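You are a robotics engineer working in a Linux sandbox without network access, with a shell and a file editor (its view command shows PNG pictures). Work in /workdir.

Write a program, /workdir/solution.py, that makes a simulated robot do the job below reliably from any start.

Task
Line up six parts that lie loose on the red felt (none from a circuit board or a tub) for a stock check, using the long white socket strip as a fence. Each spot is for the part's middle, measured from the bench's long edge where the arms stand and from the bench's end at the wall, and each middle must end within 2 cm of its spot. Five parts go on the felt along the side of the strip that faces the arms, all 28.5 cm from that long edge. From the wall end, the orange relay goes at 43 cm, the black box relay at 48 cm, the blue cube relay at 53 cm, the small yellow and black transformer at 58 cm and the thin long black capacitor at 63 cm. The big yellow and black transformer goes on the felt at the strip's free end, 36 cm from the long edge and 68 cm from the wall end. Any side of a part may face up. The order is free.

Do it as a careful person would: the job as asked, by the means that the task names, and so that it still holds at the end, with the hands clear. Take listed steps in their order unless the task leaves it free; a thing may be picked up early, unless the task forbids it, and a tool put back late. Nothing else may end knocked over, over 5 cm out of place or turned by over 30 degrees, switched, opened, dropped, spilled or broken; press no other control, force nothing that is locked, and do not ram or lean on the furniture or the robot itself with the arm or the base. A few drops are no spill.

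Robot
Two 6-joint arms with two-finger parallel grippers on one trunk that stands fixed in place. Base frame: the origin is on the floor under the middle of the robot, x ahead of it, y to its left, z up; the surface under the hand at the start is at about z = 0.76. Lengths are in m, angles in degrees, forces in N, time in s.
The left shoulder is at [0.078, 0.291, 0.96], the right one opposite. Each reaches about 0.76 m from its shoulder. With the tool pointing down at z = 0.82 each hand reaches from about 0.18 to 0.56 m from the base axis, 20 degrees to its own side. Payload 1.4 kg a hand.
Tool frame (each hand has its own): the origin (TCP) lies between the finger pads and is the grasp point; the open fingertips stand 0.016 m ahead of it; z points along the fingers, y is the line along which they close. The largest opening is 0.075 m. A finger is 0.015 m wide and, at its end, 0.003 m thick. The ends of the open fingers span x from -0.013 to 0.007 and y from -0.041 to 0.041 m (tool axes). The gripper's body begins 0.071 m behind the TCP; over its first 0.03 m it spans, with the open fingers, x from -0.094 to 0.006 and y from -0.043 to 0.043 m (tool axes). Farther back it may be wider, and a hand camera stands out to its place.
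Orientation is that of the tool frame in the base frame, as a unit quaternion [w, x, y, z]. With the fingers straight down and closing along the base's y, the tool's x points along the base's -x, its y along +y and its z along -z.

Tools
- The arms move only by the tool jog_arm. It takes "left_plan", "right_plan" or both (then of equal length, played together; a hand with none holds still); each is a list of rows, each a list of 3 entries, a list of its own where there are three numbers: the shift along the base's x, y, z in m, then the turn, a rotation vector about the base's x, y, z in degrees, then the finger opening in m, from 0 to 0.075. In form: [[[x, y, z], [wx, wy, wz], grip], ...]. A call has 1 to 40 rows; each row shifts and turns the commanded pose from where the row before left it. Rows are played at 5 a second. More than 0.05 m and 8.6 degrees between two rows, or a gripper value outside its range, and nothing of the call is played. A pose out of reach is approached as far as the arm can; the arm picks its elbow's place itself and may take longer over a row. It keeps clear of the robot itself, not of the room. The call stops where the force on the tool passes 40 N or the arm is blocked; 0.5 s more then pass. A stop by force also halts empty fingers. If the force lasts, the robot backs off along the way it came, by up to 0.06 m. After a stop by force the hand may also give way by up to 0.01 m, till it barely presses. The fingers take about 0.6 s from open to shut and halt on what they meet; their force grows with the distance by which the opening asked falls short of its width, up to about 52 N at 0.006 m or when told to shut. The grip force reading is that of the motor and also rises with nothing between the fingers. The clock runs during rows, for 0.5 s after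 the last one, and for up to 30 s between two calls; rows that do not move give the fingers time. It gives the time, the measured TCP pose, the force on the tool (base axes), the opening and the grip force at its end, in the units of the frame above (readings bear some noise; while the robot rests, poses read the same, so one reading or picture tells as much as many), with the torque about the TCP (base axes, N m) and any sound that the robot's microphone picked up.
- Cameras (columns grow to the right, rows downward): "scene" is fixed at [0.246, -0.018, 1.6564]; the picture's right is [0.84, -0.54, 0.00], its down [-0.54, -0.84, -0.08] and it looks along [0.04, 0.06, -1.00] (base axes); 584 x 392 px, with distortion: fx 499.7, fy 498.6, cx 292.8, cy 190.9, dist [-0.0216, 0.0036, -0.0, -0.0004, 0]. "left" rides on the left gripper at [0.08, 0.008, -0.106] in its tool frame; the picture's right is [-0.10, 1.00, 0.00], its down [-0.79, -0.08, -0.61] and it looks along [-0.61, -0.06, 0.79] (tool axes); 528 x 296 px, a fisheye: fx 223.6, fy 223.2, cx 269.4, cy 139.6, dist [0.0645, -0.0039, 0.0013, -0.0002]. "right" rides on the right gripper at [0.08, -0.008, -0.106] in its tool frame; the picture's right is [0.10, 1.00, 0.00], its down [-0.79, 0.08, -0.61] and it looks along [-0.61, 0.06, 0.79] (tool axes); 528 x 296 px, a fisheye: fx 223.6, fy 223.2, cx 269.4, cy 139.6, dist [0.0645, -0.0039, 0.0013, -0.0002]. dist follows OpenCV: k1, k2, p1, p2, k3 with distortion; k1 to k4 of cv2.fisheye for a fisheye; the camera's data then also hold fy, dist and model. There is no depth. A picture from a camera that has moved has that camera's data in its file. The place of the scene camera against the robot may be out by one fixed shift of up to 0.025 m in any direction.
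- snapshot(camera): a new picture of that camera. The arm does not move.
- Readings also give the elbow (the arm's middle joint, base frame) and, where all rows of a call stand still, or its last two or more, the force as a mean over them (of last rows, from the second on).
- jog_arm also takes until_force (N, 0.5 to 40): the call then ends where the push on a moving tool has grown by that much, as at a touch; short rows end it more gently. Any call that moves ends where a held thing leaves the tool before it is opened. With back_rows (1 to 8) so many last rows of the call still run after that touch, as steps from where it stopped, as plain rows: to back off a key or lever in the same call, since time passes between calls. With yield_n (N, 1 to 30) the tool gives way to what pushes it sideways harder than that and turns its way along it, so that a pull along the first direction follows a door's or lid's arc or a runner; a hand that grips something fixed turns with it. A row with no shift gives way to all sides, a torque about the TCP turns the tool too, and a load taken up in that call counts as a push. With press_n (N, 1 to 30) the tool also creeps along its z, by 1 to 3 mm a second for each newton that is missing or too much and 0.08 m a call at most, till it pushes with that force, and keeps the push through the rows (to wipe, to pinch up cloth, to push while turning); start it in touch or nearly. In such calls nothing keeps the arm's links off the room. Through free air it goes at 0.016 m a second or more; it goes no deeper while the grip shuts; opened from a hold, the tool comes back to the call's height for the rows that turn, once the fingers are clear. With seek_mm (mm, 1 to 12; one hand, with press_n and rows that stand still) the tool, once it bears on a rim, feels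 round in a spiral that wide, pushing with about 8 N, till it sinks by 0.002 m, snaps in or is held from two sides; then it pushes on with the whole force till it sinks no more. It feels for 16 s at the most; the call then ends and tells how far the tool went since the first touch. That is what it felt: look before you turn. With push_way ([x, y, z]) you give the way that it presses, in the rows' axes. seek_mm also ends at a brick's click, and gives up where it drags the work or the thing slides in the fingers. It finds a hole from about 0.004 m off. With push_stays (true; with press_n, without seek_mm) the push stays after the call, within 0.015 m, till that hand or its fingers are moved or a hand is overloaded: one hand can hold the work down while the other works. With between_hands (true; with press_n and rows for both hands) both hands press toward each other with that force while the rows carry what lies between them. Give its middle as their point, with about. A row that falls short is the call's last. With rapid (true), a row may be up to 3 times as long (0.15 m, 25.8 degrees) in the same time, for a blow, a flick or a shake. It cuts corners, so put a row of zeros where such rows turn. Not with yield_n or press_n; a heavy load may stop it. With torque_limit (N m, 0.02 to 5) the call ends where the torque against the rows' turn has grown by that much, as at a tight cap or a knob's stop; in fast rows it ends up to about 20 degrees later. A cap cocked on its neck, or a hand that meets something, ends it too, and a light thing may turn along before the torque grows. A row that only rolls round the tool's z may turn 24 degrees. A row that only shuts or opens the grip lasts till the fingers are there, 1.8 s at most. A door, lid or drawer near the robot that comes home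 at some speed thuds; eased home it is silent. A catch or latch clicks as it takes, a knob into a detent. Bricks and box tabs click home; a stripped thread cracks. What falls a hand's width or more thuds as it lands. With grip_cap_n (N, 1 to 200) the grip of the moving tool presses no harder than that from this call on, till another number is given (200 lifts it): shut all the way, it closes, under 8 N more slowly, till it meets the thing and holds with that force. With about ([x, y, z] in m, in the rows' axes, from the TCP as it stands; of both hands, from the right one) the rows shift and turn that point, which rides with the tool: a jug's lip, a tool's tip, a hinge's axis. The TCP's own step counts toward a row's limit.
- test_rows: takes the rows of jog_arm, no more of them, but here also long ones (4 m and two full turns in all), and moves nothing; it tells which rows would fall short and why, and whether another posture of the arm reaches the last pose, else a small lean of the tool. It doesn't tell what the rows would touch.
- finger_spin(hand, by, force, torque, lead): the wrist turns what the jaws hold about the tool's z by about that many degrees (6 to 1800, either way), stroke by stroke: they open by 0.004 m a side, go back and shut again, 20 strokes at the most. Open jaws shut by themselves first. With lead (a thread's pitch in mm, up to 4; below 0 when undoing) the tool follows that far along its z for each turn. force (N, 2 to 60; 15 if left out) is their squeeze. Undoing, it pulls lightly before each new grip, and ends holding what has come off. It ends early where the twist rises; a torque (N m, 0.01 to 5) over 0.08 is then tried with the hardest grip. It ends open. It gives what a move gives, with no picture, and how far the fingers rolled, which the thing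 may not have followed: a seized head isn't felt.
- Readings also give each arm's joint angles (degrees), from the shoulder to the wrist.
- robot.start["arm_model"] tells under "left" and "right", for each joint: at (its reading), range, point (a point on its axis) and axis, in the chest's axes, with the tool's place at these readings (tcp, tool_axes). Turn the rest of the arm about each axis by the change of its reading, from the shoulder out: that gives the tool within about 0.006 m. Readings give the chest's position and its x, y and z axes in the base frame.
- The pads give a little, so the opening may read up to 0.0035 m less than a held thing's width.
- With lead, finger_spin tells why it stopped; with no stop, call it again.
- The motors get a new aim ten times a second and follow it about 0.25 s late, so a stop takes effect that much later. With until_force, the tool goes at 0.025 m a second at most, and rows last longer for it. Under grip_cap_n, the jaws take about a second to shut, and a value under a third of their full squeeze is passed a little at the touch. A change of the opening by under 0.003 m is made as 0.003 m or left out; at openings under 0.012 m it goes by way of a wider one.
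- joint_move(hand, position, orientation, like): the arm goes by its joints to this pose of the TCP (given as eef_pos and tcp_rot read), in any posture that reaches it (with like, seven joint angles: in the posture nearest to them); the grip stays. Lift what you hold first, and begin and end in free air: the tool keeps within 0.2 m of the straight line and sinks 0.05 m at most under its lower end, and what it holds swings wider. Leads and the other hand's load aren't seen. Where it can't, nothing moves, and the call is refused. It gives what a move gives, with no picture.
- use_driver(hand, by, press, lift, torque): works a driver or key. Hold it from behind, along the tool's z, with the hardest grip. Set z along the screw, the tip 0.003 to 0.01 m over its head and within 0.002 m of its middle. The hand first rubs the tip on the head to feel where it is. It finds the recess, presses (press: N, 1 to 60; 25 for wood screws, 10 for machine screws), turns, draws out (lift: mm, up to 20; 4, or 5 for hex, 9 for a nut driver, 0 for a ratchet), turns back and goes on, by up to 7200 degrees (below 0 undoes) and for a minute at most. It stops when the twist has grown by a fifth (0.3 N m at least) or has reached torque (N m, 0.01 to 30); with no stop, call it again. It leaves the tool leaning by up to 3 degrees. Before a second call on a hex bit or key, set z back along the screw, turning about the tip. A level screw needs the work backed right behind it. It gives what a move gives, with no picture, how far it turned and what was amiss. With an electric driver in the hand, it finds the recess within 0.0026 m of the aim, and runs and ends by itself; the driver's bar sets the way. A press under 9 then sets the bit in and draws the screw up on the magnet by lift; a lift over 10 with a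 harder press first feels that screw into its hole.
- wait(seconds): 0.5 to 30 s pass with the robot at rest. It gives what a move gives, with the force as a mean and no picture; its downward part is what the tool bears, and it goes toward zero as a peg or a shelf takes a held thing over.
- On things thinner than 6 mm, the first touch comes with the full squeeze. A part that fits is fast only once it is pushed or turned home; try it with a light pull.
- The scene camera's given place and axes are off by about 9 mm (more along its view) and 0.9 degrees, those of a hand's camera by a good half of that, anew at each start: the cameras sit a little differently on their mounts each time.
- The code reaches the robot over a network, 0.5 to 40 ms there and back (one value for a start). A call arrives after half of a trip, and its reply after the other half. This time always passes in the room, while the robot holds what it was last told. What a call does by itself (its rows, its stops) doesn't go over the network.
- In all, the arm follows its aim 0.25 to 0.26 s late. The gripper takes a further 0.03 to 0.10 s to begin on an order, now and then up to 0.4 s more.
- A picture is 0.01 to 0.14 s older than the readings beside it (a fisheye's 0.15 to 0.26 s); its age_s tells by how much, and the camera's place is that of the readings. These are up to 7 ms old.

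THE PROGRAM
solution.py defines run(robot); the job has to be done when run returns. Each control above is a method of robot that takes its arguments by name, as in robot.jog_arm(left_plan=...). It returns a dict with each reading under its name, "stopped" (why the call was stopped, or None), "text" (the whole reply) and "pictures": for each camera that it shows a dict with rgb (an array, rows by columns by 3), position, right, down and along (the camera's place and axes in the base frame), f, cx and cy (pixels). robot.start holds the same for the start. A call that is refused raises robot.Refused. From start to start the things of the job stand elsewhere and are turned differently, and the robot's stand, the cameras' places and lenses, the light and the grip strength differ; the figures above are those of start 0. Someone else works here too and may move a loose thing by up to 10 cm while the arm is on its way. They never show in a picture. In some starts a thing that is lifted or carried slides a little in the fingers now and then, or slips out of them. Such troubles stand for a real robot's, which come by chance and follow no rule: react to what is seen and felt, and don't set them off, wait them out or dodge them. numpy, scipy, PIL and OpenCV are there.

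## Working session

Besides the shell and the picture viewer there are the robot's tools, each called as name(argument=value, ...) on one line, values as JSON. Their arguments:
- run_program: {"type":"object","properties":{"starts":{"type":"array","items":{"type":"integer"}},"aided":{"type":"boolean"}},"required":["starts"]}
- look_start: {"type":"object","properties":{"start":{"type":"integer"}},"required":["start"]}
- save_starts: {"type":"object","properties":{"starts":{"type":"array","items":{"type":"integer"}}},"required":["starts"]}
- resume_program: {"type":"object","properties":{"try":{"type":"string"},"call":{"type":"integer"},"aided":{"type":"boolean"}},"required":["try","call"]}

Start 0 reads:
time_s: 0.0
left_eef_pos: [0.2946, 0.1594, 0.9725]
left_tcp_rot: [0.002, 0.0, 1.0, 0.003]
left_wrist_force: [-1.1, 0.8, 0.0]
left_moment: [-0.01, 0.02, 0.04]
left_opening: 0.0749
left_gripper_force: 0.2
left_joint angles: [27.0, 8.6, 0.0, 97.0, 74.3, 90.4, 27.0]
left_elbow: [0.1129, 0.273, 1.2209]
right_eef_pos: [0.3166, -0.104, 0.987]
right_tcp_rot: [0.001, -0.002, 1.0, 0.006]
right_wrist_force: [-0.6, 0.4, 0.2]
right_moment: [0.01, -0.01, 0.0]
right_opening: 0.0749
right_gripper_force: 0.1
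right_joint angles: [32.9, 18.8, 0.0, 81.0, 79.7, 89.5, 32.7]
right_elbow: [0.148, -0.243, 1.2098]
chest position: [-0.0001, -0.0002, 0.96]
chest axes: [[1.0, 0.0, 0.0], [0.0, 1.0, 0.0], [0.0, 0.0, 1.0]]
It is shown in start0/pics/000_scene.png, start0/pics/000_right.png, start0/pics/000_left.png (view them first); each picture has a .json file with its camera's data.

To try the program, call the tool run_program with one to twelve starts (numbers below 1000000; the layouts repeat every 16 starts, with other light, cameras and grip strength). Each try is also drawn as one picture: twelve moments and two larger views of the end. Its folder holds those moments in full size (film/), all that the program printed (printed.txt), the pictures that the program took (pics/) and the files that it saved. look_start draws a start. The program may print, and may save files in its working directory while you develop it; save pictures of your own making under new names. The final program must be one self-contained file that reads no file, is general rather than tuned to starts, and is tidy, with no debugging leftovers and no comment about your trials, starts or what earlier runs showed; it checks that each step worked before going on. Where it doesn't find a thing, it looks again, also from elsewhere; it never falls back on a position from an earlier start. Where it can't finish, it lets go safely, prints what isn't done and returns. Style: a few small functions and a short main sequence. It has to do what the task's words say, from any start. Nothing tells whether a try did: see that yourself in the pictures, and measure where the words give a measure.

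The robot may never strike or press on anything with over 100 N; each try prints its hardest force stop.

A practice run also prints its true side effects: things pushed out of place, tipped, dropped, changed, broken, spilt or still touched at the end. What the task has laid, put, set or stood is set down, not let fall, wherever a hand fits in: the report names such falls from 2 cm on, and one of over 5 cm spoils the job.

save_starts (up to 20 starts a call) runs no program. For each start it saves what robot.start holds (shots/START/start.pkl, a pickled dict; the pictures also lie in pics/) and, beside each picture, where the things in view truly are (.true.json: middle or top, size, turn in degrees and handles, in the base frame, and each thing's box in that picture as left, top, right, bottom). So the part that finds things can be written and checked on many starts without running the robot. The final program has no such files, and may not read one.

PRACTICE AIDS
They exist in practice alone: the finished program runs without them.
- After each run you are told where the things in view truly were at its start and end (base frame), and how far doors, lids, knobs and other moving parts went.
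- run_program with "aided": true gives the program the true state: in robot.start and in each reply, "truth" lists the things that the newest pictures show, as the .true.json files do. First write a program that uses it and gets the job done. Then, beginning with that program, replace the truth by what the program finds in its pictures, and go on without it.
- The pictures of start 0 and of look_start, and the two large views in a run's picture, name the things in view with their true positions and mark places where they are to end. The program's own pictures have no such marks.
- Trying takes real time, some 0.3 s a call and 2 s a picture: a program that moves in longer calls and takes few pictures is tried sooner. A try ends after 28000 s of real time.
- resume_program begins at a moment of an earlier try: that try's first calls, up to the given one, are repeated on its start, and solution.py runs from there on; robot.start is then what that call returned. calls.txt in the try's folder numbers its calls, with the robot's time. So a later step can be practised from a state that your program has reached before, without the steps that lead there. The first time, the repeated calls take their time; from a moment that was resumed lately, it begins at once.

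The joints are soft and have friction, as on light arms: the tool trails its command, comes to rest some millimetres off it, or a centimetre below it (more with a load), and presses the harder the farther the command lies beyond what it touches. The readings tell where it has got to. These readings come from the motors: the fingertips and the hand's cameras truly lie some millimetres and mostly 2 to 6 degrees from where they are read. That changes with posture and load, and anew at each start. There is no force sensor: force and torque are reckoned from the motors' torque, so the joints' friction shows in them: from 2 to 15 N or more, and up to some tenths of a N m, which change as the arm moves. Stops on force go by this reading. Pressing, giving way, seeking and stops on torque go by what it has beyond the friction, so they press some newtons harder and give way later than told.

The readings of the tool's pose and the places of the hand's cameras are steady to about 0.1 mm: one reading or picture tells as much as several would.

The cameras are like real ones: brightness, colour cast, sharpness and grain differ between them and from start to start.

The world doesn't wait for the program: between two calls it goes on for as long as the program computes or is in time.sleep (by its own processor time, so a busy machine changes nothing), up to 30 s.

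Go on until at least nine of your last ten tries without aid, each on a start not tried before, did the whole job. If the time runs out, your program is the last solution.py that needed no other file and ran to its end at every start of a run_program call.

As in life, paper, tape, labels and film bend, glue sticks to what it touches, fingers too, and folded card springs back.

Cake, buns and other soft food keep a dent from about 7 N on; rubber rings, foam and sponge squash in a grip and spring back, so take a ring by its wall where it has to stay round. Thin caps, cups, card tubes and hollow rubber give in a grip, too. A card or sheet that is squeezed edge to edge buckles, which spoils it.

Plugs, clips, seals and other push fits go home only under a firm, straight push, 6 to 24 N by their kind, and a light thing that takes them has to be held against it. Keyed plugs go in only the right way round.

```bash
cd /workdir; ls -laR . | head -60; cat start0/pics/*.json; nproc; free -g; python3 -c "import cv2, scipy, numpy; print(cv2.__version__, scipy.__version__, numpy.__version__)"; pip list 2>/dev/null
```

```text
.:
total 16
drwxr-xr-x  4 agent agent 4096 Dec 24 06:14 .
drwxr-xr-x 22 root  root  4096 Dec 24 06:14 ..
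drwxr-xr-x  2 agent agent 4096 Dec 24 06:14 pics
drwxr-xr-x  3 agent agent 4096 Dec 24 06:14 start0

./pics:
total 8
drwxr-xr-x 2 agent agent 4096 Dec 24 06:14 .
drwxr-xr-x 4 agent agent 4096 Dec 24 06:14 ..

./start0:
total 12
drwxr-xr-x 3 agent agent 4096 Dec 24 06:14 .
drwxr-xr-x 4 agent agent 4096 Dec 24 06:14 ..
drwxr-xr-x 2 agent agent 4096 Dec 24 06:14 pics

./start0/pics:
total 916
drwxr-xr-x 2 agent agent   4096 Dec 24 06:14 .
drwxr-xr-x 3 agent agent   4096 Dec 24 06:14 ..
-rw-r--r-- 1 agent agent    273 Jan  1  1970 000_left.json
-rw-r--r-- 1 agent agent 263849 Jan  1  1970 000_left.png
-rw-r--r-- 1 agent agent    275 Jan  1  1970 000_right.json
-rw-r--r-- 1 agent agent 284509 Jan  1  1970 000_right.png
-rw-r--r-- 1 agent agent    273 Jan  1  1970 000_scene.json
-rw-r--r-- 1 agent agent 362909 Jan  1  1970 000_scene.png
{"position": [0.2142, 0.1678, 1.0783], "right": [0.097, 0.9953, 0.0047], "down": [0.7831, -0.0793, 0.617], "along": [0.6144, -0.0561, -0.787], "f": 223.6, "cx": 269.4, "cy": 139.6, "fy": 223.2, "dist": [0.0645, -0.0039, 0.0013, -0.0002], "model": "fisheye", "age_s": 0.231}{"position": [0.2367, -0.1141, 1.0929], "right": [-0.1016, 0.9947, 0.0108], "down": [0.7847, 0.0735, 0.6154], "along": [0.6115, 0.071, -0.7881], "f": 223.6, "cx": 269.4, "cy": 139.6, "fy": 223.2, "dist": [0.0645, -0.0039, 0.0013, -0.0002], "model": "fisheye", "age_s": 0.164}{"position": [0.246, -0.018, 1.6564], "right": [0.8403, -0.5421, 0.0], "down": [-0.5405, -0.838, -0.0752], "along": [0.0407, 0.0632, -0.9972], "f": 499.7, "cx": 292.8, "cy": 190.9, "fy": 498.6, "dist": [-0.0216, 0.0036, -0.0, -0.0004, 0], "model": "radial", "age_s": 0.126}2
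               total        used        free      shared  buff/cache   available
Mem:               3           0           3           0           0           3
Swap:              0           0           0
4.12.0 1.16.1 2.3.5
```

View /workdir/start0/pics/000_scene.png

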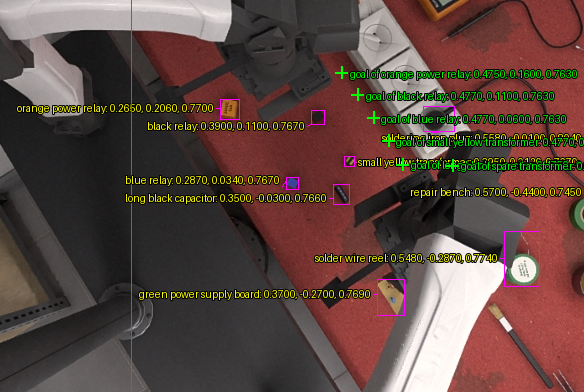

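View /workdir/start0/pics/000_left.png

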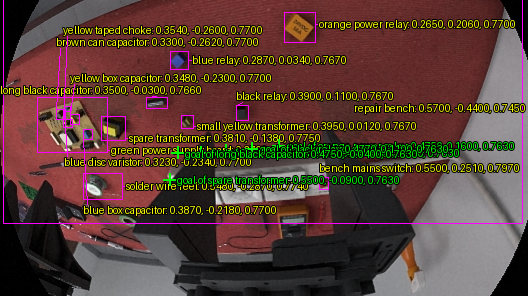

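View /workdir/start0/pics/000_right.png

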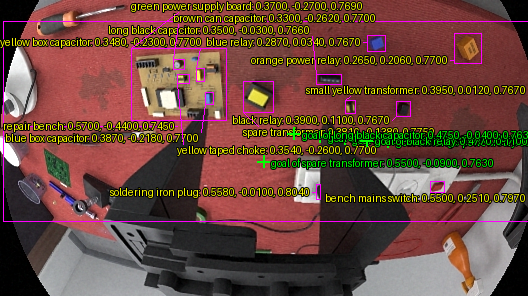

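save_starts(starts=[0,1,2,3,4,5,6,7,8,9,10,11,12,13,14,15])

```text
shots/0: start.pkl, pics/000_scene.true.json, pics/000_right.true.json, pics/000_left.true.json
shots/1: start.pkl, pics/000_scene.true.json, pics/000_right.true.json, pics/000_left.true.json
shots/2: start.pkl, pics/000_scene.true.json, pics/000_right.true.json, pics/000_left.true.json
shots/3: start.pkl, pics/000_scene.true.json, pics/000_right.true.json, pics/000_left.true.json
shots/4: start.pkl, pics/000_scene.true.json, pics/000_right.true.json, pics/000_left.true.json
shots/5: start.pkl, pics/000_scene.true.json, pics/000_right.true.json, pics/000_left.true.json
shots/6: start.pkl, pics/000_scene.true.json, pics/000_right.true.json, pics/000_left.true.json
shots/7: start.pkl, pics/000_scene.true.json, pics/000_right.true.json, pics/000_left.true.json
shots/8: start.pkl, pics/000_scene.true.json, pics/000_right.true.json, pics/000_left.true.json
shots/9: start.pkl, pics/000_scene.true.json, pics/000_right.true.json, pics/000_left.true.json
shots/10: start.pkl, pics/000_scene.true.json, pics/000_right.true.json, pics/000_left.true.json
shots/11: start.pkl, pics/000_scene.true.json, pics/000_right.true.json, pics/000_left.true.json
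shots/12: start.pkl, pics/000_scene.true.json, pics/000_right.true.json, pics/000_left.true.json
shots/13: start.pkl, pics/000_scene.true.json, pics/000_right.true.json, pics/000_left.true.json
shots/14: start.pkl, pics/000_scene.true.json, pics/000_right.true.json, pics/000_left.true.json
shots/15: start.pkl, pics/000_scene.true.json, pics/000_right.true.json, pics/000_left.true.json
```

```bash
cd /workdir; ls -R shots/0; cat shots/0/pics/000_scene.true.json; echo; cat shots/0/pics/000_right.true.json; echo; python3 -c "
import pickle
s=pickle.load(open('shots/0/start.pkl','rb'))
for k,v in s.items():
    if k=='pictures':
        for c,p in v.items():
            print(c,{a:(b if a!='rgb' else b.shape) for a,b in p.items()})
    else: print(k,repr(v))
"
```

```text
shots/0:
pics
start.pkl

shots/0/pics:
000_left.json
000_left.png
000_left.true.json
000_right.json
000_right.png
000_right.true.json
000_scene.json
000_scene.png
000_scene.true.json
{"time_s": 0.0, "things": [{"name": "orange power relay", "centre": [0.265, 0.206, 0.77], "size": [0.029, 0.029, 0.02], "yaw": 48.0, "tilt": 0, "foot_top_z": [0.76, 0.78], "box": [220, 99, 239, 119]}, {"name": "repair bench", "centre": [0.57, -0.44, 0.745], "size": [2.06, 0.76, 0.03], "yaw": 90.0, "tilt": 0, "foot_top_z": [0.73, 0.76], "box": [131, -14, 597, 395]}, {"name": "blue relay", "centre": [0.287, 0.034, 0.767], "size": [0.016, 0.015, 0.015], "yaw": 121.0, "tilt": 0, "foot_top_z": [0.76, 0.775], "box": [286, 177, 298, 189]}, {"name": "small yellow transformer", "centre": [0.395, 0.012, 0.767], "size": [0.016, 0.013, 0.014], "yaw": -160.0, "tilt": 0, "foot_top_z": [0.76, 0.774], "box": [344, 156, 354, 166]}, {"name": "black relay", "centre": [0.39, 0.11, 0.767], "size": [0.015, 0.019, 0.014], "yaw": 90.0, "tilt": 0, "foot_top_z":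 [0.76, 0.774], "box": [311, 110, 324, 124]}, {"name": "long black capacitor", "centre": [0.35, -0.03, 0.766], "size": [0.013, 0.013, 0.034], "yaw": -180.0, "tilt": 90, "foot_top_z": [0.758, 0.774], "box": [333, 184, 349, 204]}, {"name": "spare transformer", "centre": [0.381, -0.138, 0.775], "size": [0.036, 0.032, 0.03], "yaw": -118.0, "tilt": 0, "foot_top_z": [0.76, 0.79]}, {"name": "yellow box capacitor", "centre": [0.348, -0.23, 0.77], "size": [0.007, 0.016, 0.012], "yaw": 90.0, "tilt": 0, "foot_top_z": [0.764, 0.776]}, {"name": "blue disc varistor", "centre": [0.323, -0.234, 0.77], "size": [0.011, 0.004, 0.012], "yaw": 90.0, "tilt": 0, "foot_top_z": [0.764, 0.776]}, {"name": "blue box capacitor", "centre": [0.387, -0.218, 0.77], "size": [0.007, 0.017, 0.013], "yaw": 90.0, "tilt": 0, "foot_top_z": [0.763, 0.777]}, {"name": "brown can capacitor", "centre": [0.33, -0.262, 0.77], "size": [0.012, 0.012, 0.014], "yaw": 90.0, "tilt": 0, "foot_top_z": [0.763, 0.777]}, {"name": "yellow taped choke", "centre": [0.354, -0.26, 0.77], "size": [0.014, 0.012, 0.013], "yaw": 90.0, "tilt": 0, "foot_top_z": [0.763, 0.776]}, {"name": "green power supply board", "centre": [0.37, -0.27, 0.769], "size": [0.146, 0.11, 0.018], "yaw": 90.0, "tilt": 0, "foot_top_z": [0.759, 0.779], "box": [377, 279, 404, 315]}, {"name": "soldering iron plug", "centre": [0.558, -0.01, 0.804], "size": [0.036, 0.052, 0.042], "yaw": 90.0, "tilt": 0, "foot_top_z": [0.783, 0.825], "box": [423, 106, 454, 131]}, {"name": "bench mains switch", "centre": [0.55, 0.251, 0.797], "moves": "turns", "axis": [1.0, 0.0, 0.0], "pivot": [0.55, 0.25, 0.794], "now": -12.0, "shut_open": [-12.0, 12.0]}, {"name": "solder wire reel", "centre": [0.548, -0.287, 0.774], "size": [0.103, 0.054, 0.028], "yaw": 70.0, "tilt": 0, "foot_top_z":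 [0.76, 0.788], "box": [504, 231, 539, 286]}]}
{"time_s": 0.0, "things": [{"name": "orange power relay", "centre": [0.265, 0.206, 0.77], "size": [0.029, 0.029, 0.02], "yaw": 48.0, "tilt": 0, "foot_top_z": [0.76, 0.78], "box": [454, 33, 481, 63]}, {"name": "repair bench", "centre": [0.57, -0.44, 0.745], "size": [2.06, 0.76, 0.03], "yaw": 90.0, "tilt": 0, "foot_top_z": [0.73, 0.76], "box": [3, 21, 535, 221]}, {"name": "blue relay", "centre": [0.287, 0.034, 0.767], "size": [0.016, 0.015, 0.015], "yaw": 121.0, "tilt": 0, "foot_top_z": [0.76, 0.775], "box": [367, 35, 385, 51]}, {"name": "small yellow transformer", "centre": [0.395, 0.012, 0.767], "size": [0.016, 0.013, 0.014], "yaw": -160.0, "tilt": 0, "foot_top_z": [0.76, 0.774], "box": [345, 100, 355, 113]}, {"name": "black relay", "centre": [0.39, 0.11, 0.767], "size": [0.015, 0.019, 0.014], "yaw": 90.0, "tilt": 0, "foot_top_z": [0.76, 0.774], "box": [396, 101, 410, 116]}, {"name": "long black capacitor", "centre": [0.35, -0.03, 0.766], "size": [0.013, 0.013, 0.034], "yaw": -180.0, "tilt": 90, "foot_top_z": [0.758, 0.774], "box": [316, 74, 341, 84]}, {"name": "spare transformer", "centre": [0.381, -0.138, 0.775], "size": [0.036, 0.032, 0.03], "yaw": -118.0, "tilt": 0, "foot_top_z": [0.76, 0.79], "box": [243, 81, 273, 112]}, {"name": "yellow box capacitor", "centre": [0.348, -0.23, 0.77], "size": [0.007, 0.016, 0.012], "yaw": 90.0, "tilt": 0, "foot_top_z": [0.764, 0.776], "box": [196, 68, 204, 81]}, {"name": "blue disc varistor", "centre": [0.323, -0.234, 0.77], "size": [0.011, 0.004, 0.012], "yaw": 90.0, "tilt": 0, "foot_top_z": [0.764, 0.776]}, {"name": "blue box capacitor", "centre": [0.387, -0.218, 0.77], "size": [0.007, 0.017, 0.013], "yaw": 90.0, "tilt": 0, "foot_top_z": [0.763, 0.777], "box": [205, 92, 213, 104]}, {"name":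 "brown can capacitor", "centre": [0.33, -0.262, 0.77], "size": [0.012, 0.012, 0.014], "yaw": 90.0, "tilt": 0, "foot_top_z": [0.763, 0.777], "box": [173, 59, 184, 69]}, {"name": "yellow taped choke", "centre": [0.354, -0.26, 0.77], "size": [0.014, 0.012, 0.013], "yaw": 90.0, "tilt": 0, "foot_top_z": [0.763, 0.776], "box": [177, 74, 189, 83]}, {"name": "green power supply board", "centre": [0.37, -0.27, 0.769], "size": [0.146, 0.11, 0.018], "yaw": 90.0, "tilt": 0, "foot_top_z": [0.759, 0.779], "box": [131, 48, 226, 120]}, {"name": "soldering iron plug", "centre": [0.558, -0.01, 0.804], "size": [0.036, 0.052, 0.042], "yaw": 90.0, "tilt": 0, "foot_top_z": [0.783, 0.825], "box": [316, 184, 320, 199]}, {"name": "bench mains switch", "centre": [0.55, 0.251, 0.797], "moves": "turns", "axis": [1.0, 0.0, 0.0], "pivot": [0.55, 0.25, 0.794], "now": -12.0, "shut_open": [-12.0, 12.0], "box": [430, 181, 444, 192]}, {"name": "solder wire reel", "centre": [0.548, -0.287, 0.774], "size": [0.103, 0.054, 0.028], "yaw": 70.0, "tilt": 0, "foot_top_z": [0.76, 0.788]}]}
stopped None
text 'time_s: 0.0\nleft_eef_pos: [0.2946, 0.1594, 0.9725]\nleft_tcp_rot: [0.002, 0.0, 1.0, 0.003]\nleft_wrist_force: [-1.1, 0.8, 0.0]\nleft_moment: [-0.01, 0.02, 0.04]\nleft_opening: 0.0749\nleft_gripper_force: 0.2\nleft_joint angles: [27.0, 8.6, 0.0, 97.0, 74.3, 90.4, 27.0]\nleft_elbow: [0.1129, 0.273, 1.2209]\nright_eef_pos: [0.3166, -0.104, 0.987]\nright_tcp_rot: [0.001, -0.002, 1.0, 0.006]\nright_wrist_force: [-0.6, 0.4, 0.2]\nright_moment: [0.01, -0.01, 0.0]\nright_opening: 0.0749\nright_gripper_force: 0.1\nright_joint angles: [32.9, 18.8, 0.0, 81.0, 79.7, 89.5, 32.7]\nright_elbow: [0.148, -0.243, 1.2098]\nchest position: [-0.0001, -0.0002, 0.96]\nchest axes: [[1.0, 0.0, 0.0], [0.0, 1.0, 0.0], [0.0, 0.0, 1.0]]'
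time_s 0.0
left_eef_pos [0.2946, 0.1594, 0.9725]
left_tcp_rot [0.002, 0.0, 1.0, 0.003]
left_wrist_force [-1.1, 0.8, 0.0]
left_moment [-0.01, 0.02, 0.04]
left_opening 0.0749
left_gripper_force 0.2
left_joint angles [27.0, 8.6, 0.0, 97.0, 74.3, 90.4, 27.0]
left_elbow [0.1129, 0.273, 1.2209]
right_eef_pos [0.3166, -0.104, 0.987]
right_tcp_rot [0.001, -0.002, 1.0, 0.006]
right_wrist_force [-0.6, 0.4, 0.2]
right_moment [0.01, -0.01, 0.0]
right_opening 0.0749
right_gripper_force 0.1
right_joint angles [32.9, 18.8, 0.0, 81.0, 79.7, 89.5, 32.7]
right_elbow [0.148, -0.243, 1.2098]
chest position [-0.0001, -0.0002, 0.96]
chest axes [[1.0, 0.0, 0.0], [0.0, 1.0, 0.0], [0.0, 0.0, 1.0]]
scene {'position': array([ 0.246 , -0.018 ,  1.6564]), 'right': array([ 0.8403, -0.5421,  0.    ]), 'down': array([-0.5405, -0.838 , -0.0752]), 'along': array([ 0.0407,  0.0632, -0.9972]), 'f': 499.7, 'cx': 292.8, 'cy': 190.9, 'fy': 498.6, 'dist': array([-0.0216,  0.0036, -0.    , -0.0004,  0.    ]), 'model': 'radial', 'age_s': 0.126, 'rgb': (392, 584, 3)}
right {'position': array([ 0.2367, -0.1141,  1.0929]), 'right': array([-0.1016,  0.9947,  0.0108]), 'down': array([0.7847, 0.0735, 0.6154]), 'along': array([ 0.6115,  0.071 , -0.7881]), 'f': 223.6, 'cx': 269.4, 'cy': 139.6, 'fy': 223.2, 'dist': array([ 0.0645, -0.0039,  0.0013, -0.0002]), 'model': 'fisheye', 'age_s': 0.164, 'rgb': (296, 528, 3)}
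left {'position': array([0.2142, 0.1678, 1.0783]), 'right': array([0.097 , 0.9953, 0.0047]), 'down': array([ 0.7831, -0.0793,  0.617 ]), 'along': array([ 0.6144, -0.0561, -0.787 ]), 'f': 223.6, 'cx': 269.4, 'cy': 139.6, 'fy': 223.2, 'dist': array([ 0.0645, -0.0039,  0.0013, -0.0002]), 'model': 'fisheye', 'age_s': 0.231, 'rgb': (296, 528, 3)}
arm_model {'left': {'at': [27.0, 8.56, 0.0, 96.99, 74.29, 90.42, 26.97], 'range': [[-148.0, 173.0], [-88.0, 118.0], [0.0, 0.0], [2.0, 175.0], [-88.0, 88.0], [2.0, 178.0], [-118.0, 118.0]], 'point': [[0.06, 0.3, -0.0409], [0.0778, 0.2909, 0.0], [0.0778, 0.2909, 0.0], [0.1128, 0.2731, 0.2611], [0.3375, 0.1586, 0.2531], [0.3729, 0.1406, 0.1792], [0.3379, 0.1587, 0.1438]], 'axis': [[0.0, 0.0, -1.0], [0.454, 0.891, 0.0], [0.0, 0.0, 0.0], [0.454, 0.891, 0.0], [0.454, 0.891, 0.0], [0.891, -0.454, 0.0027], [-0.0057, -0.0053, 1.0]], 'slides': [False, False, False, False, False, False, False], 'tcp': [0.2946, 0.1594, 0.0126], 'tool_axes': [[-1.0, 0.0005, -0.0057], [0.0005, 1.0, 0.0053], [0.0057, 0.0053, -1.0]]}, 'right': {'at': [32.87, 18.8, 0.0, 81.01, 79.68, 89.46, 32.69], 'range': [[-148.0, 173.0], [-88.0, 118.0], [0.0, 0.0], [2.0, 175.0], [-88.0, 88.0], [2.0, 178.0], [-118.0, 118.0]], 'point': [[0.06, -0.3, -0.0409], [0.0768, -0.2891, 0.0], [0.0768, -0.2891, 0.0], [0.1483, -0.2429, 0.2499], [0.3596, -0.1064, 0.2673], [0.3934, -0.0846, 0.1936], [0.3603, -0.1056, 0.158]], 'axis': [[0.0, 0.0, 1.0], [-0.5427, 0.8399, 0.0], [0.0, 0.0, 0.0], [-0.5427, 0.8399, 0.0], [-0.5427, 0.8399, 0.0], [-0.8399, -0.5426, -0.0089], [0.0024, 0.0127, -0.9999]], 'slides': [False, False, False, False, False, False, False], 'tcp': [0.3166, -0.1041, 0.0269], 'tool_axes': [[-1.0, -0.0032, -0.0024], [-0.0032, 0.9999, 0.0127], [0.0024, 0.0127, -0.9999]]}}
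```

```bash
cd /workdir; mkdir -p dev; cat > dev/mont.py <<'E'
import pickle, numpy as np, cv2, sys, json
def load(i): return pickle.load(open(f'/workdir/shots/{i}/start.pkl','rb'))
if __name__=='__main__':
  for cam in ['scene','left','right']:
    for g in range(2 if cam!='scene' else 4):
        n = 4 if cam=='scene' else 8
        ims=[]
        for i in range(g*n,g*n+n):
            im=load(i)['pictures'][cam]['rgb'][:,:,::-1].copy()
            im=cv2.resize(im,None,fx=1.5,fy=1.5,interpolation=cv2.INTER_CUBIC)
            cv2.putText(im,str(i),(5,25),0,0.8,(0,255,0),2)
            ims.append(im)
        rows=[np.hstack(ims[k:k+2]) for k in range(0,n,2)]
        cv2.imwrite(f'dev/m_{cam}{g}.png',np.vstack(rows))
E
python3 dev/mont.py
python3 - <<'E'
import json
for i in range(16):
    th={}
    for c in ['scene','left','right']:
        for t in json.load(open(f'/workdir/shots/{i}/pics/000_{c}.true.json'))['things']:
            th[t['name']]=t
    print('start',i)
    for n,t in th.items():
        print('   ',n,t['centre'],t.get('size'),t.get('yaw'),t.get('tilt'),t.get('foot_top_z'))
    if i>=5: break
E
```

```text
start 0
    orange power relay [0.265, 0.206, 0.77] [0.029, 0.029, 0.02] 48.0 0 [0.76, 0.78]
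    repair bench [0.57, -0.44, 0.745] [2.06, 0.76, 0.03] 90.0 0 [0.73, 0.76]
    blue relay [0.287, 0.034, 0.767] [0.016, 0.015, 0.015] 121.0 0 [0.76, 0.775]
    small yellow transformer [0.395, 0.012, 0.767] [0.016, 0.013, 0.014] -160.0 0 [0.76, 0.774]
    black relay [0.39, 0.11, 0.767] [0.015, 0.019, 0.014] 90.0 0 [0.76, 0.774]
    long black capacitor [0.35, -0.03, 0.766] [0.013, 0.013, 0.034] -180.0 90 [0.758, 0.774]
    spare transformer [0.381, -0.138, 0.775] [0.036, 0.032, 0.03] -118.0 0 [0.76, 0.79]
    yellow box capacitor [0.348, -0.23, 0.77] [0.007, 0.016, 0.012] 90.0 0 [0.764, 0.776]
    blue disc varistor [0.323, -0.234, 0.77] [0.011, 0.004, 0.012] 90.0 0 [0.764, 0.776]
    blue box capacitor [0.387, -0.218, 0.77] [0.007, 0.017, 0.013] 90.0 0 [0.763, 0.777]
    brown can capacitor [0.33, -0.262, 0.77] [0.012, 0.012, 0.014] 90.0 0 [0.763, 0.777]
    yellow taped choke [0.354, -0.26, 0.77] [0.014, 0.012, 0.013] 90.0 0 [0.763, 0.776]
    green power supply board [0.37, -0.27, 0.769] [0.146, 0.11, 0.018] 90.0 0 [0.759, 0.779]
    soldering iron plug [0.558, -0.01, 0.804] [0.036, 0.052, 0.042] 90.0 0 [0.783, 0.825]
    bench mains switch [0.55, 0.251, 0.797] None None None None
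    solder wire reel [0.548, -0.287, 0.774] [0.103, 0.054, 0.028] 70.0 0 [0.76, 0.788]
start 1
    orange power relay [0.329, 0.26, 0.77] [0.029, 0.029, 0.02] 148.0 0 [0.76, 0.78]
    repair bench [0.62, -0.39, 0.745] [2.06, 0.76, 0.03] 90.0 0 [0.73, 0.76]
    blue relay [0.266, 0.124, 0.767] [0.016, 0.015, 0.015] 104.0 0 [0.76, 0.775]
    small yellow transformer [0.42, 0.078, 0.767] [0.016, 0.013, 0.014] 160.0 0 [0.76, 0.774]
    black relay [0.44, 0.16, 0.767] [0.015, 0.019, 0.014] 90.0 0 [0.76, 0.774]
    long black capacitor [0.4, 0.02, 0.766] [0.013, 0.013, 0.034] -180.0 90 [0.758, 0.774]
    spare transformer [0.445, -0.078, 0.775] [0.036, 0.032, 0.03] -28.0 0 [0.76, 0.79]
    yellow box capacitor [0.398, -0.18, 0.77] [0.007, 0.016, 0.012] 90.0 0 [0.764, 0.776]
    brown can capacitor [0.38, -0.212, 0.77] [0.012, 0.012, 0.014] 90.0 0 [0.763, 0.777]
    yellow taped choke [0.404, -0.21, 0.77] [0.014, 0.012, 0.013] 90.0 0 [0.763, 0.776]
    blue box capacitor [0.437, -0.168, 0.77] [0.007, 0.017, 0.013] 90.0 0 [0.763, 0.777]
    green power supply board [0.42, -0.22, 0.769] [0.146, 0.11, 0.018] 90.0 0 [0.759, 0.779]
    soldering iron plug [0.608, 0.04, 0.804] [0.036, 0.052, 0.042] 90.0 0 [0.783, 0.825]
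    cross screwdriver [0.28, -0.4, 0.775] [0.204, 0.034, 0.031] 90.0 0 [0.76, 0.791]
    solder wire reel [0.598, -0.237, 0.774] [0.103, 0.054, 0.028] 70.0 0 [0.76, 0.788]
start 2
    orange power relay [0.359, 0.203, 0.77] [0.029, 0.029, 0.02] -143.0 0 [0.76, 0.78]
    repair bench [0.62, -0.44, 0.745] [2.06, 0.76, 0.03] 90.0 0 [0.73, 0.76]
    blue relay [0.374, 0.013, 0.767] [0.016, 0.015, 0.015] -120.0 0 [0.76, 0.775]
    small yellow transformer [0.493, 0.006, 0.767] [0.016, 0.013, 0.014] 159.0 0 [0.76, 0.774]
    black relay [0.44, 0.11, 0.767] [0.015, 0.019, 0.014] 90.0 0 [0.76, 0.774]
    long black capacitor [0.4, -0.03, 0.766] [0.013, 0.013, 0.034] -180.0 90 [0.758, 0.774]
    spare transformer [0.471, -0.156, 0.775] [0.036, 0.032, 0.03] -131.0 0 [0.76, 0.79]
    blue disc varistor [0.373, -0.234, 0.77] [0.011, 0.004, 0.012] 90.0 0 [0.764, 0.776]
    yellow box capacitor [0.398, -0.23, 0.77] [0.007, 0.016, 0.012] 90.0 0 [0.764, 0.776]
    brown can capacitor [0.38, -0.262, 0.77] [0.012, 0.012, 0.014] 90.0 0 [0.763, 0.777]
    blue box capacitor [0.437, -0.218, 0.77] [0.007, 0.017, 0.013] 90.0 0 [0.763, 0.777]
    yellow taped choke [0.404, -0.26, 0.77] [0.014, 0.012, 0.013] 90.0 0 [0.763, 0.776]
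    green power supply board [0.42, -0.27, 0.769] [0.146, 0.11, 0.018] 90.0 0 [0.759, 0.779]
    soldering iron plug [0.608, -0.01, 0.804] [0.036, 0.052, 0.042] 90.0 0 [0.783, 0.825]
    bench mains switch [0.6, 0.251, 0.797] None None None None
    solder wire reel [0.598, -0.287, 0.774] [0.103, 0.054, 0.028] 70.0 0 [0.76, 0.788]
start 3
    orange power relay [0.32, 0.106, 0.77] [0.029, 0.029, 0.02] -95.0 0 [0.76, 0.78]
    repair bench [0.57, -0.44, 0.745] [2.06, 0.76, 0.03] 90.0 0 [0.73, 0.76]
    blue relay [0.245, 0.018, 0.767] [0.016, 0.015, 0.015] 96.0 0 [0.76, 0.775]
    small yellow transformer [0.429, 0.079, 0.767] [0.016, 0.013, 0.014] 163.0 0 [0.76, 0.774]
    black relay [0.39, 0.11, 0.767] [0.015, 0.019, 0.014] 90.0 0 [0.76, 0.774]
    long black capacitor [0.35, -0.03, 0.766] [0.013, 0.013, 0.034] -180.0 90 [0.758, 0.774]
    spare transformer [0.394, -0.117, 0.775] [0.036, 0.032, 0.03] -5.0 0 [0.76, 0.79]
    blue box capacitor [0.387, -0.218, 0.77] [0.007, 0.017, 0.013] 90.0 0 [0.763, 0.777]
    yellow box capacitor [0.348, -0.23, 0.77] [0.007, 0.016, 0.012] 90.0 0 [0.764, 0.776]
    blue disc varistor [0.323, -0.234, 0.77] [0.011, 0.004, 0.012] 90.0 0 [0.764, 0.776]
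    yellow taped choke [0.354, -0.26, 0.77] [0.014, 0.012, 0.013] 90.0 0 [0.763, 0.776]
    brown can capacitor [0.33, -0.262, 0.77] [0.012, 0.012, 0.014] 90.0 0 [0.763, 0.777]
    green power supply board [0.37, -0.27, 0.769] [0.146, 0.11, 0.018] 90.0 0 [0.759, 0.779]
    bench mains switch [0.55, 0.251, 0.797] None None None None
    soldering iron plug [0.558, -0.01, 0.804] [0.036, 0.052, 0.042] 90.0 0 [0.783, 0.825]
    solder wire reel [0.548, -0.287, 0.774] [0.103, 0.054, 0.028] 70.0 0 [0.76, 0.788]
start 4
    orange power relay [0.324, 0.127, 0.77] [0.029, 0.029, 0.02] -108.0 0 [0.76, 0.78]
    repair bench [0.62, -0.39, 0.745] [2.06, 0.76, 0.03] 90.0 0 [0.73, 0.76]
    blue relay [0.324, 0.046, 0.767] [0.016, 0.015, 0.015] -139.0 0 [0.76, 0.775]
    small yellow transformer [0.429, 0.043, 0.767] [0.016, 0.013, 0.014] -2.0 0 [0.76, 0.774]
    black relay [0.44, 0.16, 0.767] [0.015, 0.019, 0.014] 90.0 0 [0.76, 0.774]
    long black capacitor [0.4, 0.02, 0.766] [0.013, 0.013, 0.034] -180.0 90 [0.758, 0.774]
    spare transformer [0.567, -0.053, 0.775] [0.036, 0.032, 0.03] 18.0 0 [0.76, 0.79]
    blue disc varistor [0.373, -0.184, 0.77] [0.011, 0.004, 0.012] 90.0 0 [0.764, 0.776]
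    yellow box capacitor [0.398, -0.18, 0.77] [0.007, 0.016, 0.012] 90.0 0 [0.764, 0.776]
    blue box capacitor [0.437, -0.168, 0.77] [0.007, 0.017, 0.013] 90.0 0 [0.763, 0.777]
    brown can capacitor [0.38, -0.212, 0.77] [0.012, 0.012, 0.014] 90.0 0 [0.763, 0.777]
    yellow taped choke [0.404, -0.21, 0.77] [0.014, 0.012, 0.013] 90.0 0 [0.763, 0.776]
    green power supply board [0.42, -0.22, 0.769] [0.146, 0.11, 0.018] 90.0 0 [0.759, 0.779]
    bench mains switch [0.6, 0.301, 0.797] None None None None
    soldering iron plug [0.608, 0.04, 0.804] [0.036, 0.052, 0.042] 90.0 0 [0.783, 0.825]
    solder wire reel [0.598, -0.237, 0.774] [0.103, 0.054, 0.028] 70.0 0 [0.76, 0.788]
start 5
    orange power relay [0.341, 0.112, 0.77] [0.029, 0.029, 0.02] -13.0 0 [0.76, 0.78]
    repair bench [0.57, -0.44, 0.745] [2.06, 0.76, 0.03] 90.0 0 [0.73, 0.76]
    blue relay [0.255, -0.014, 0.767] [0.016, 0.015, 0.015] 109.0 0 [0.76, 0.775]
    small yellow transformer [0.414, 0.028, 0.767] [0.016, 0.013, 0.014] -27.0 0 [0.76, 0.774]
    black relay [0.39, 0.11, 0.767] [0.015, 0.019, 0.014] 90.0 0 [0.76, 0.774]
    long black capacitor [0.35, -0.03, 0.766] [0.013, 0.013, 0.034] -180.0 90 [0.758, 0.774]
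    spare transformer [0.543, -0.116, 0.775] [0.036, 0.032, 0.03] -3.0 0 [0.76, 0.79]
    yellow box capacitor [0.348, -0.23, 0.77] [0.007, 0.016, 0.012] 90.0 0 [0.764, 0.776]
    blue box capacitor [0.387, -0.218, 0.77] [0.007, 0.017, 0.013] 90.0 0 [0.763, 0.777]
    brown can capacitor [0.33, -0.262, 0.77] [0.012, 0.012, 0.014] 90.0 0 [0.763, 0.777]
    yellow taped choke [0.354, -0.26, 0.77] [0.014, 0.012, 0.013] 90.0 0 [0.763, 0.776]
    green power supply board [0.37, -0.27, 0.769] [0.146, 0.11, 0.018] 90.0 0 [0.759, 0.779]
    soldering iron plug [0.558, -0.01, 0.804] [0.036, 0.052, 0.042] 90.0 0 [0.783, 0.825]
    bench mains switch [0.55, 0.251, 0.797] None None None None
    solder wire reel [0.548, -0.287, 0.774] [0.103, 0.054, 0.028] 70.0 0 [0.76, 0.788]
    cross screwdriver [0.23, -0.45, 0.775] [0.204, 0.034, 0.031] 90.0 0 [0.76, 0.791]
```

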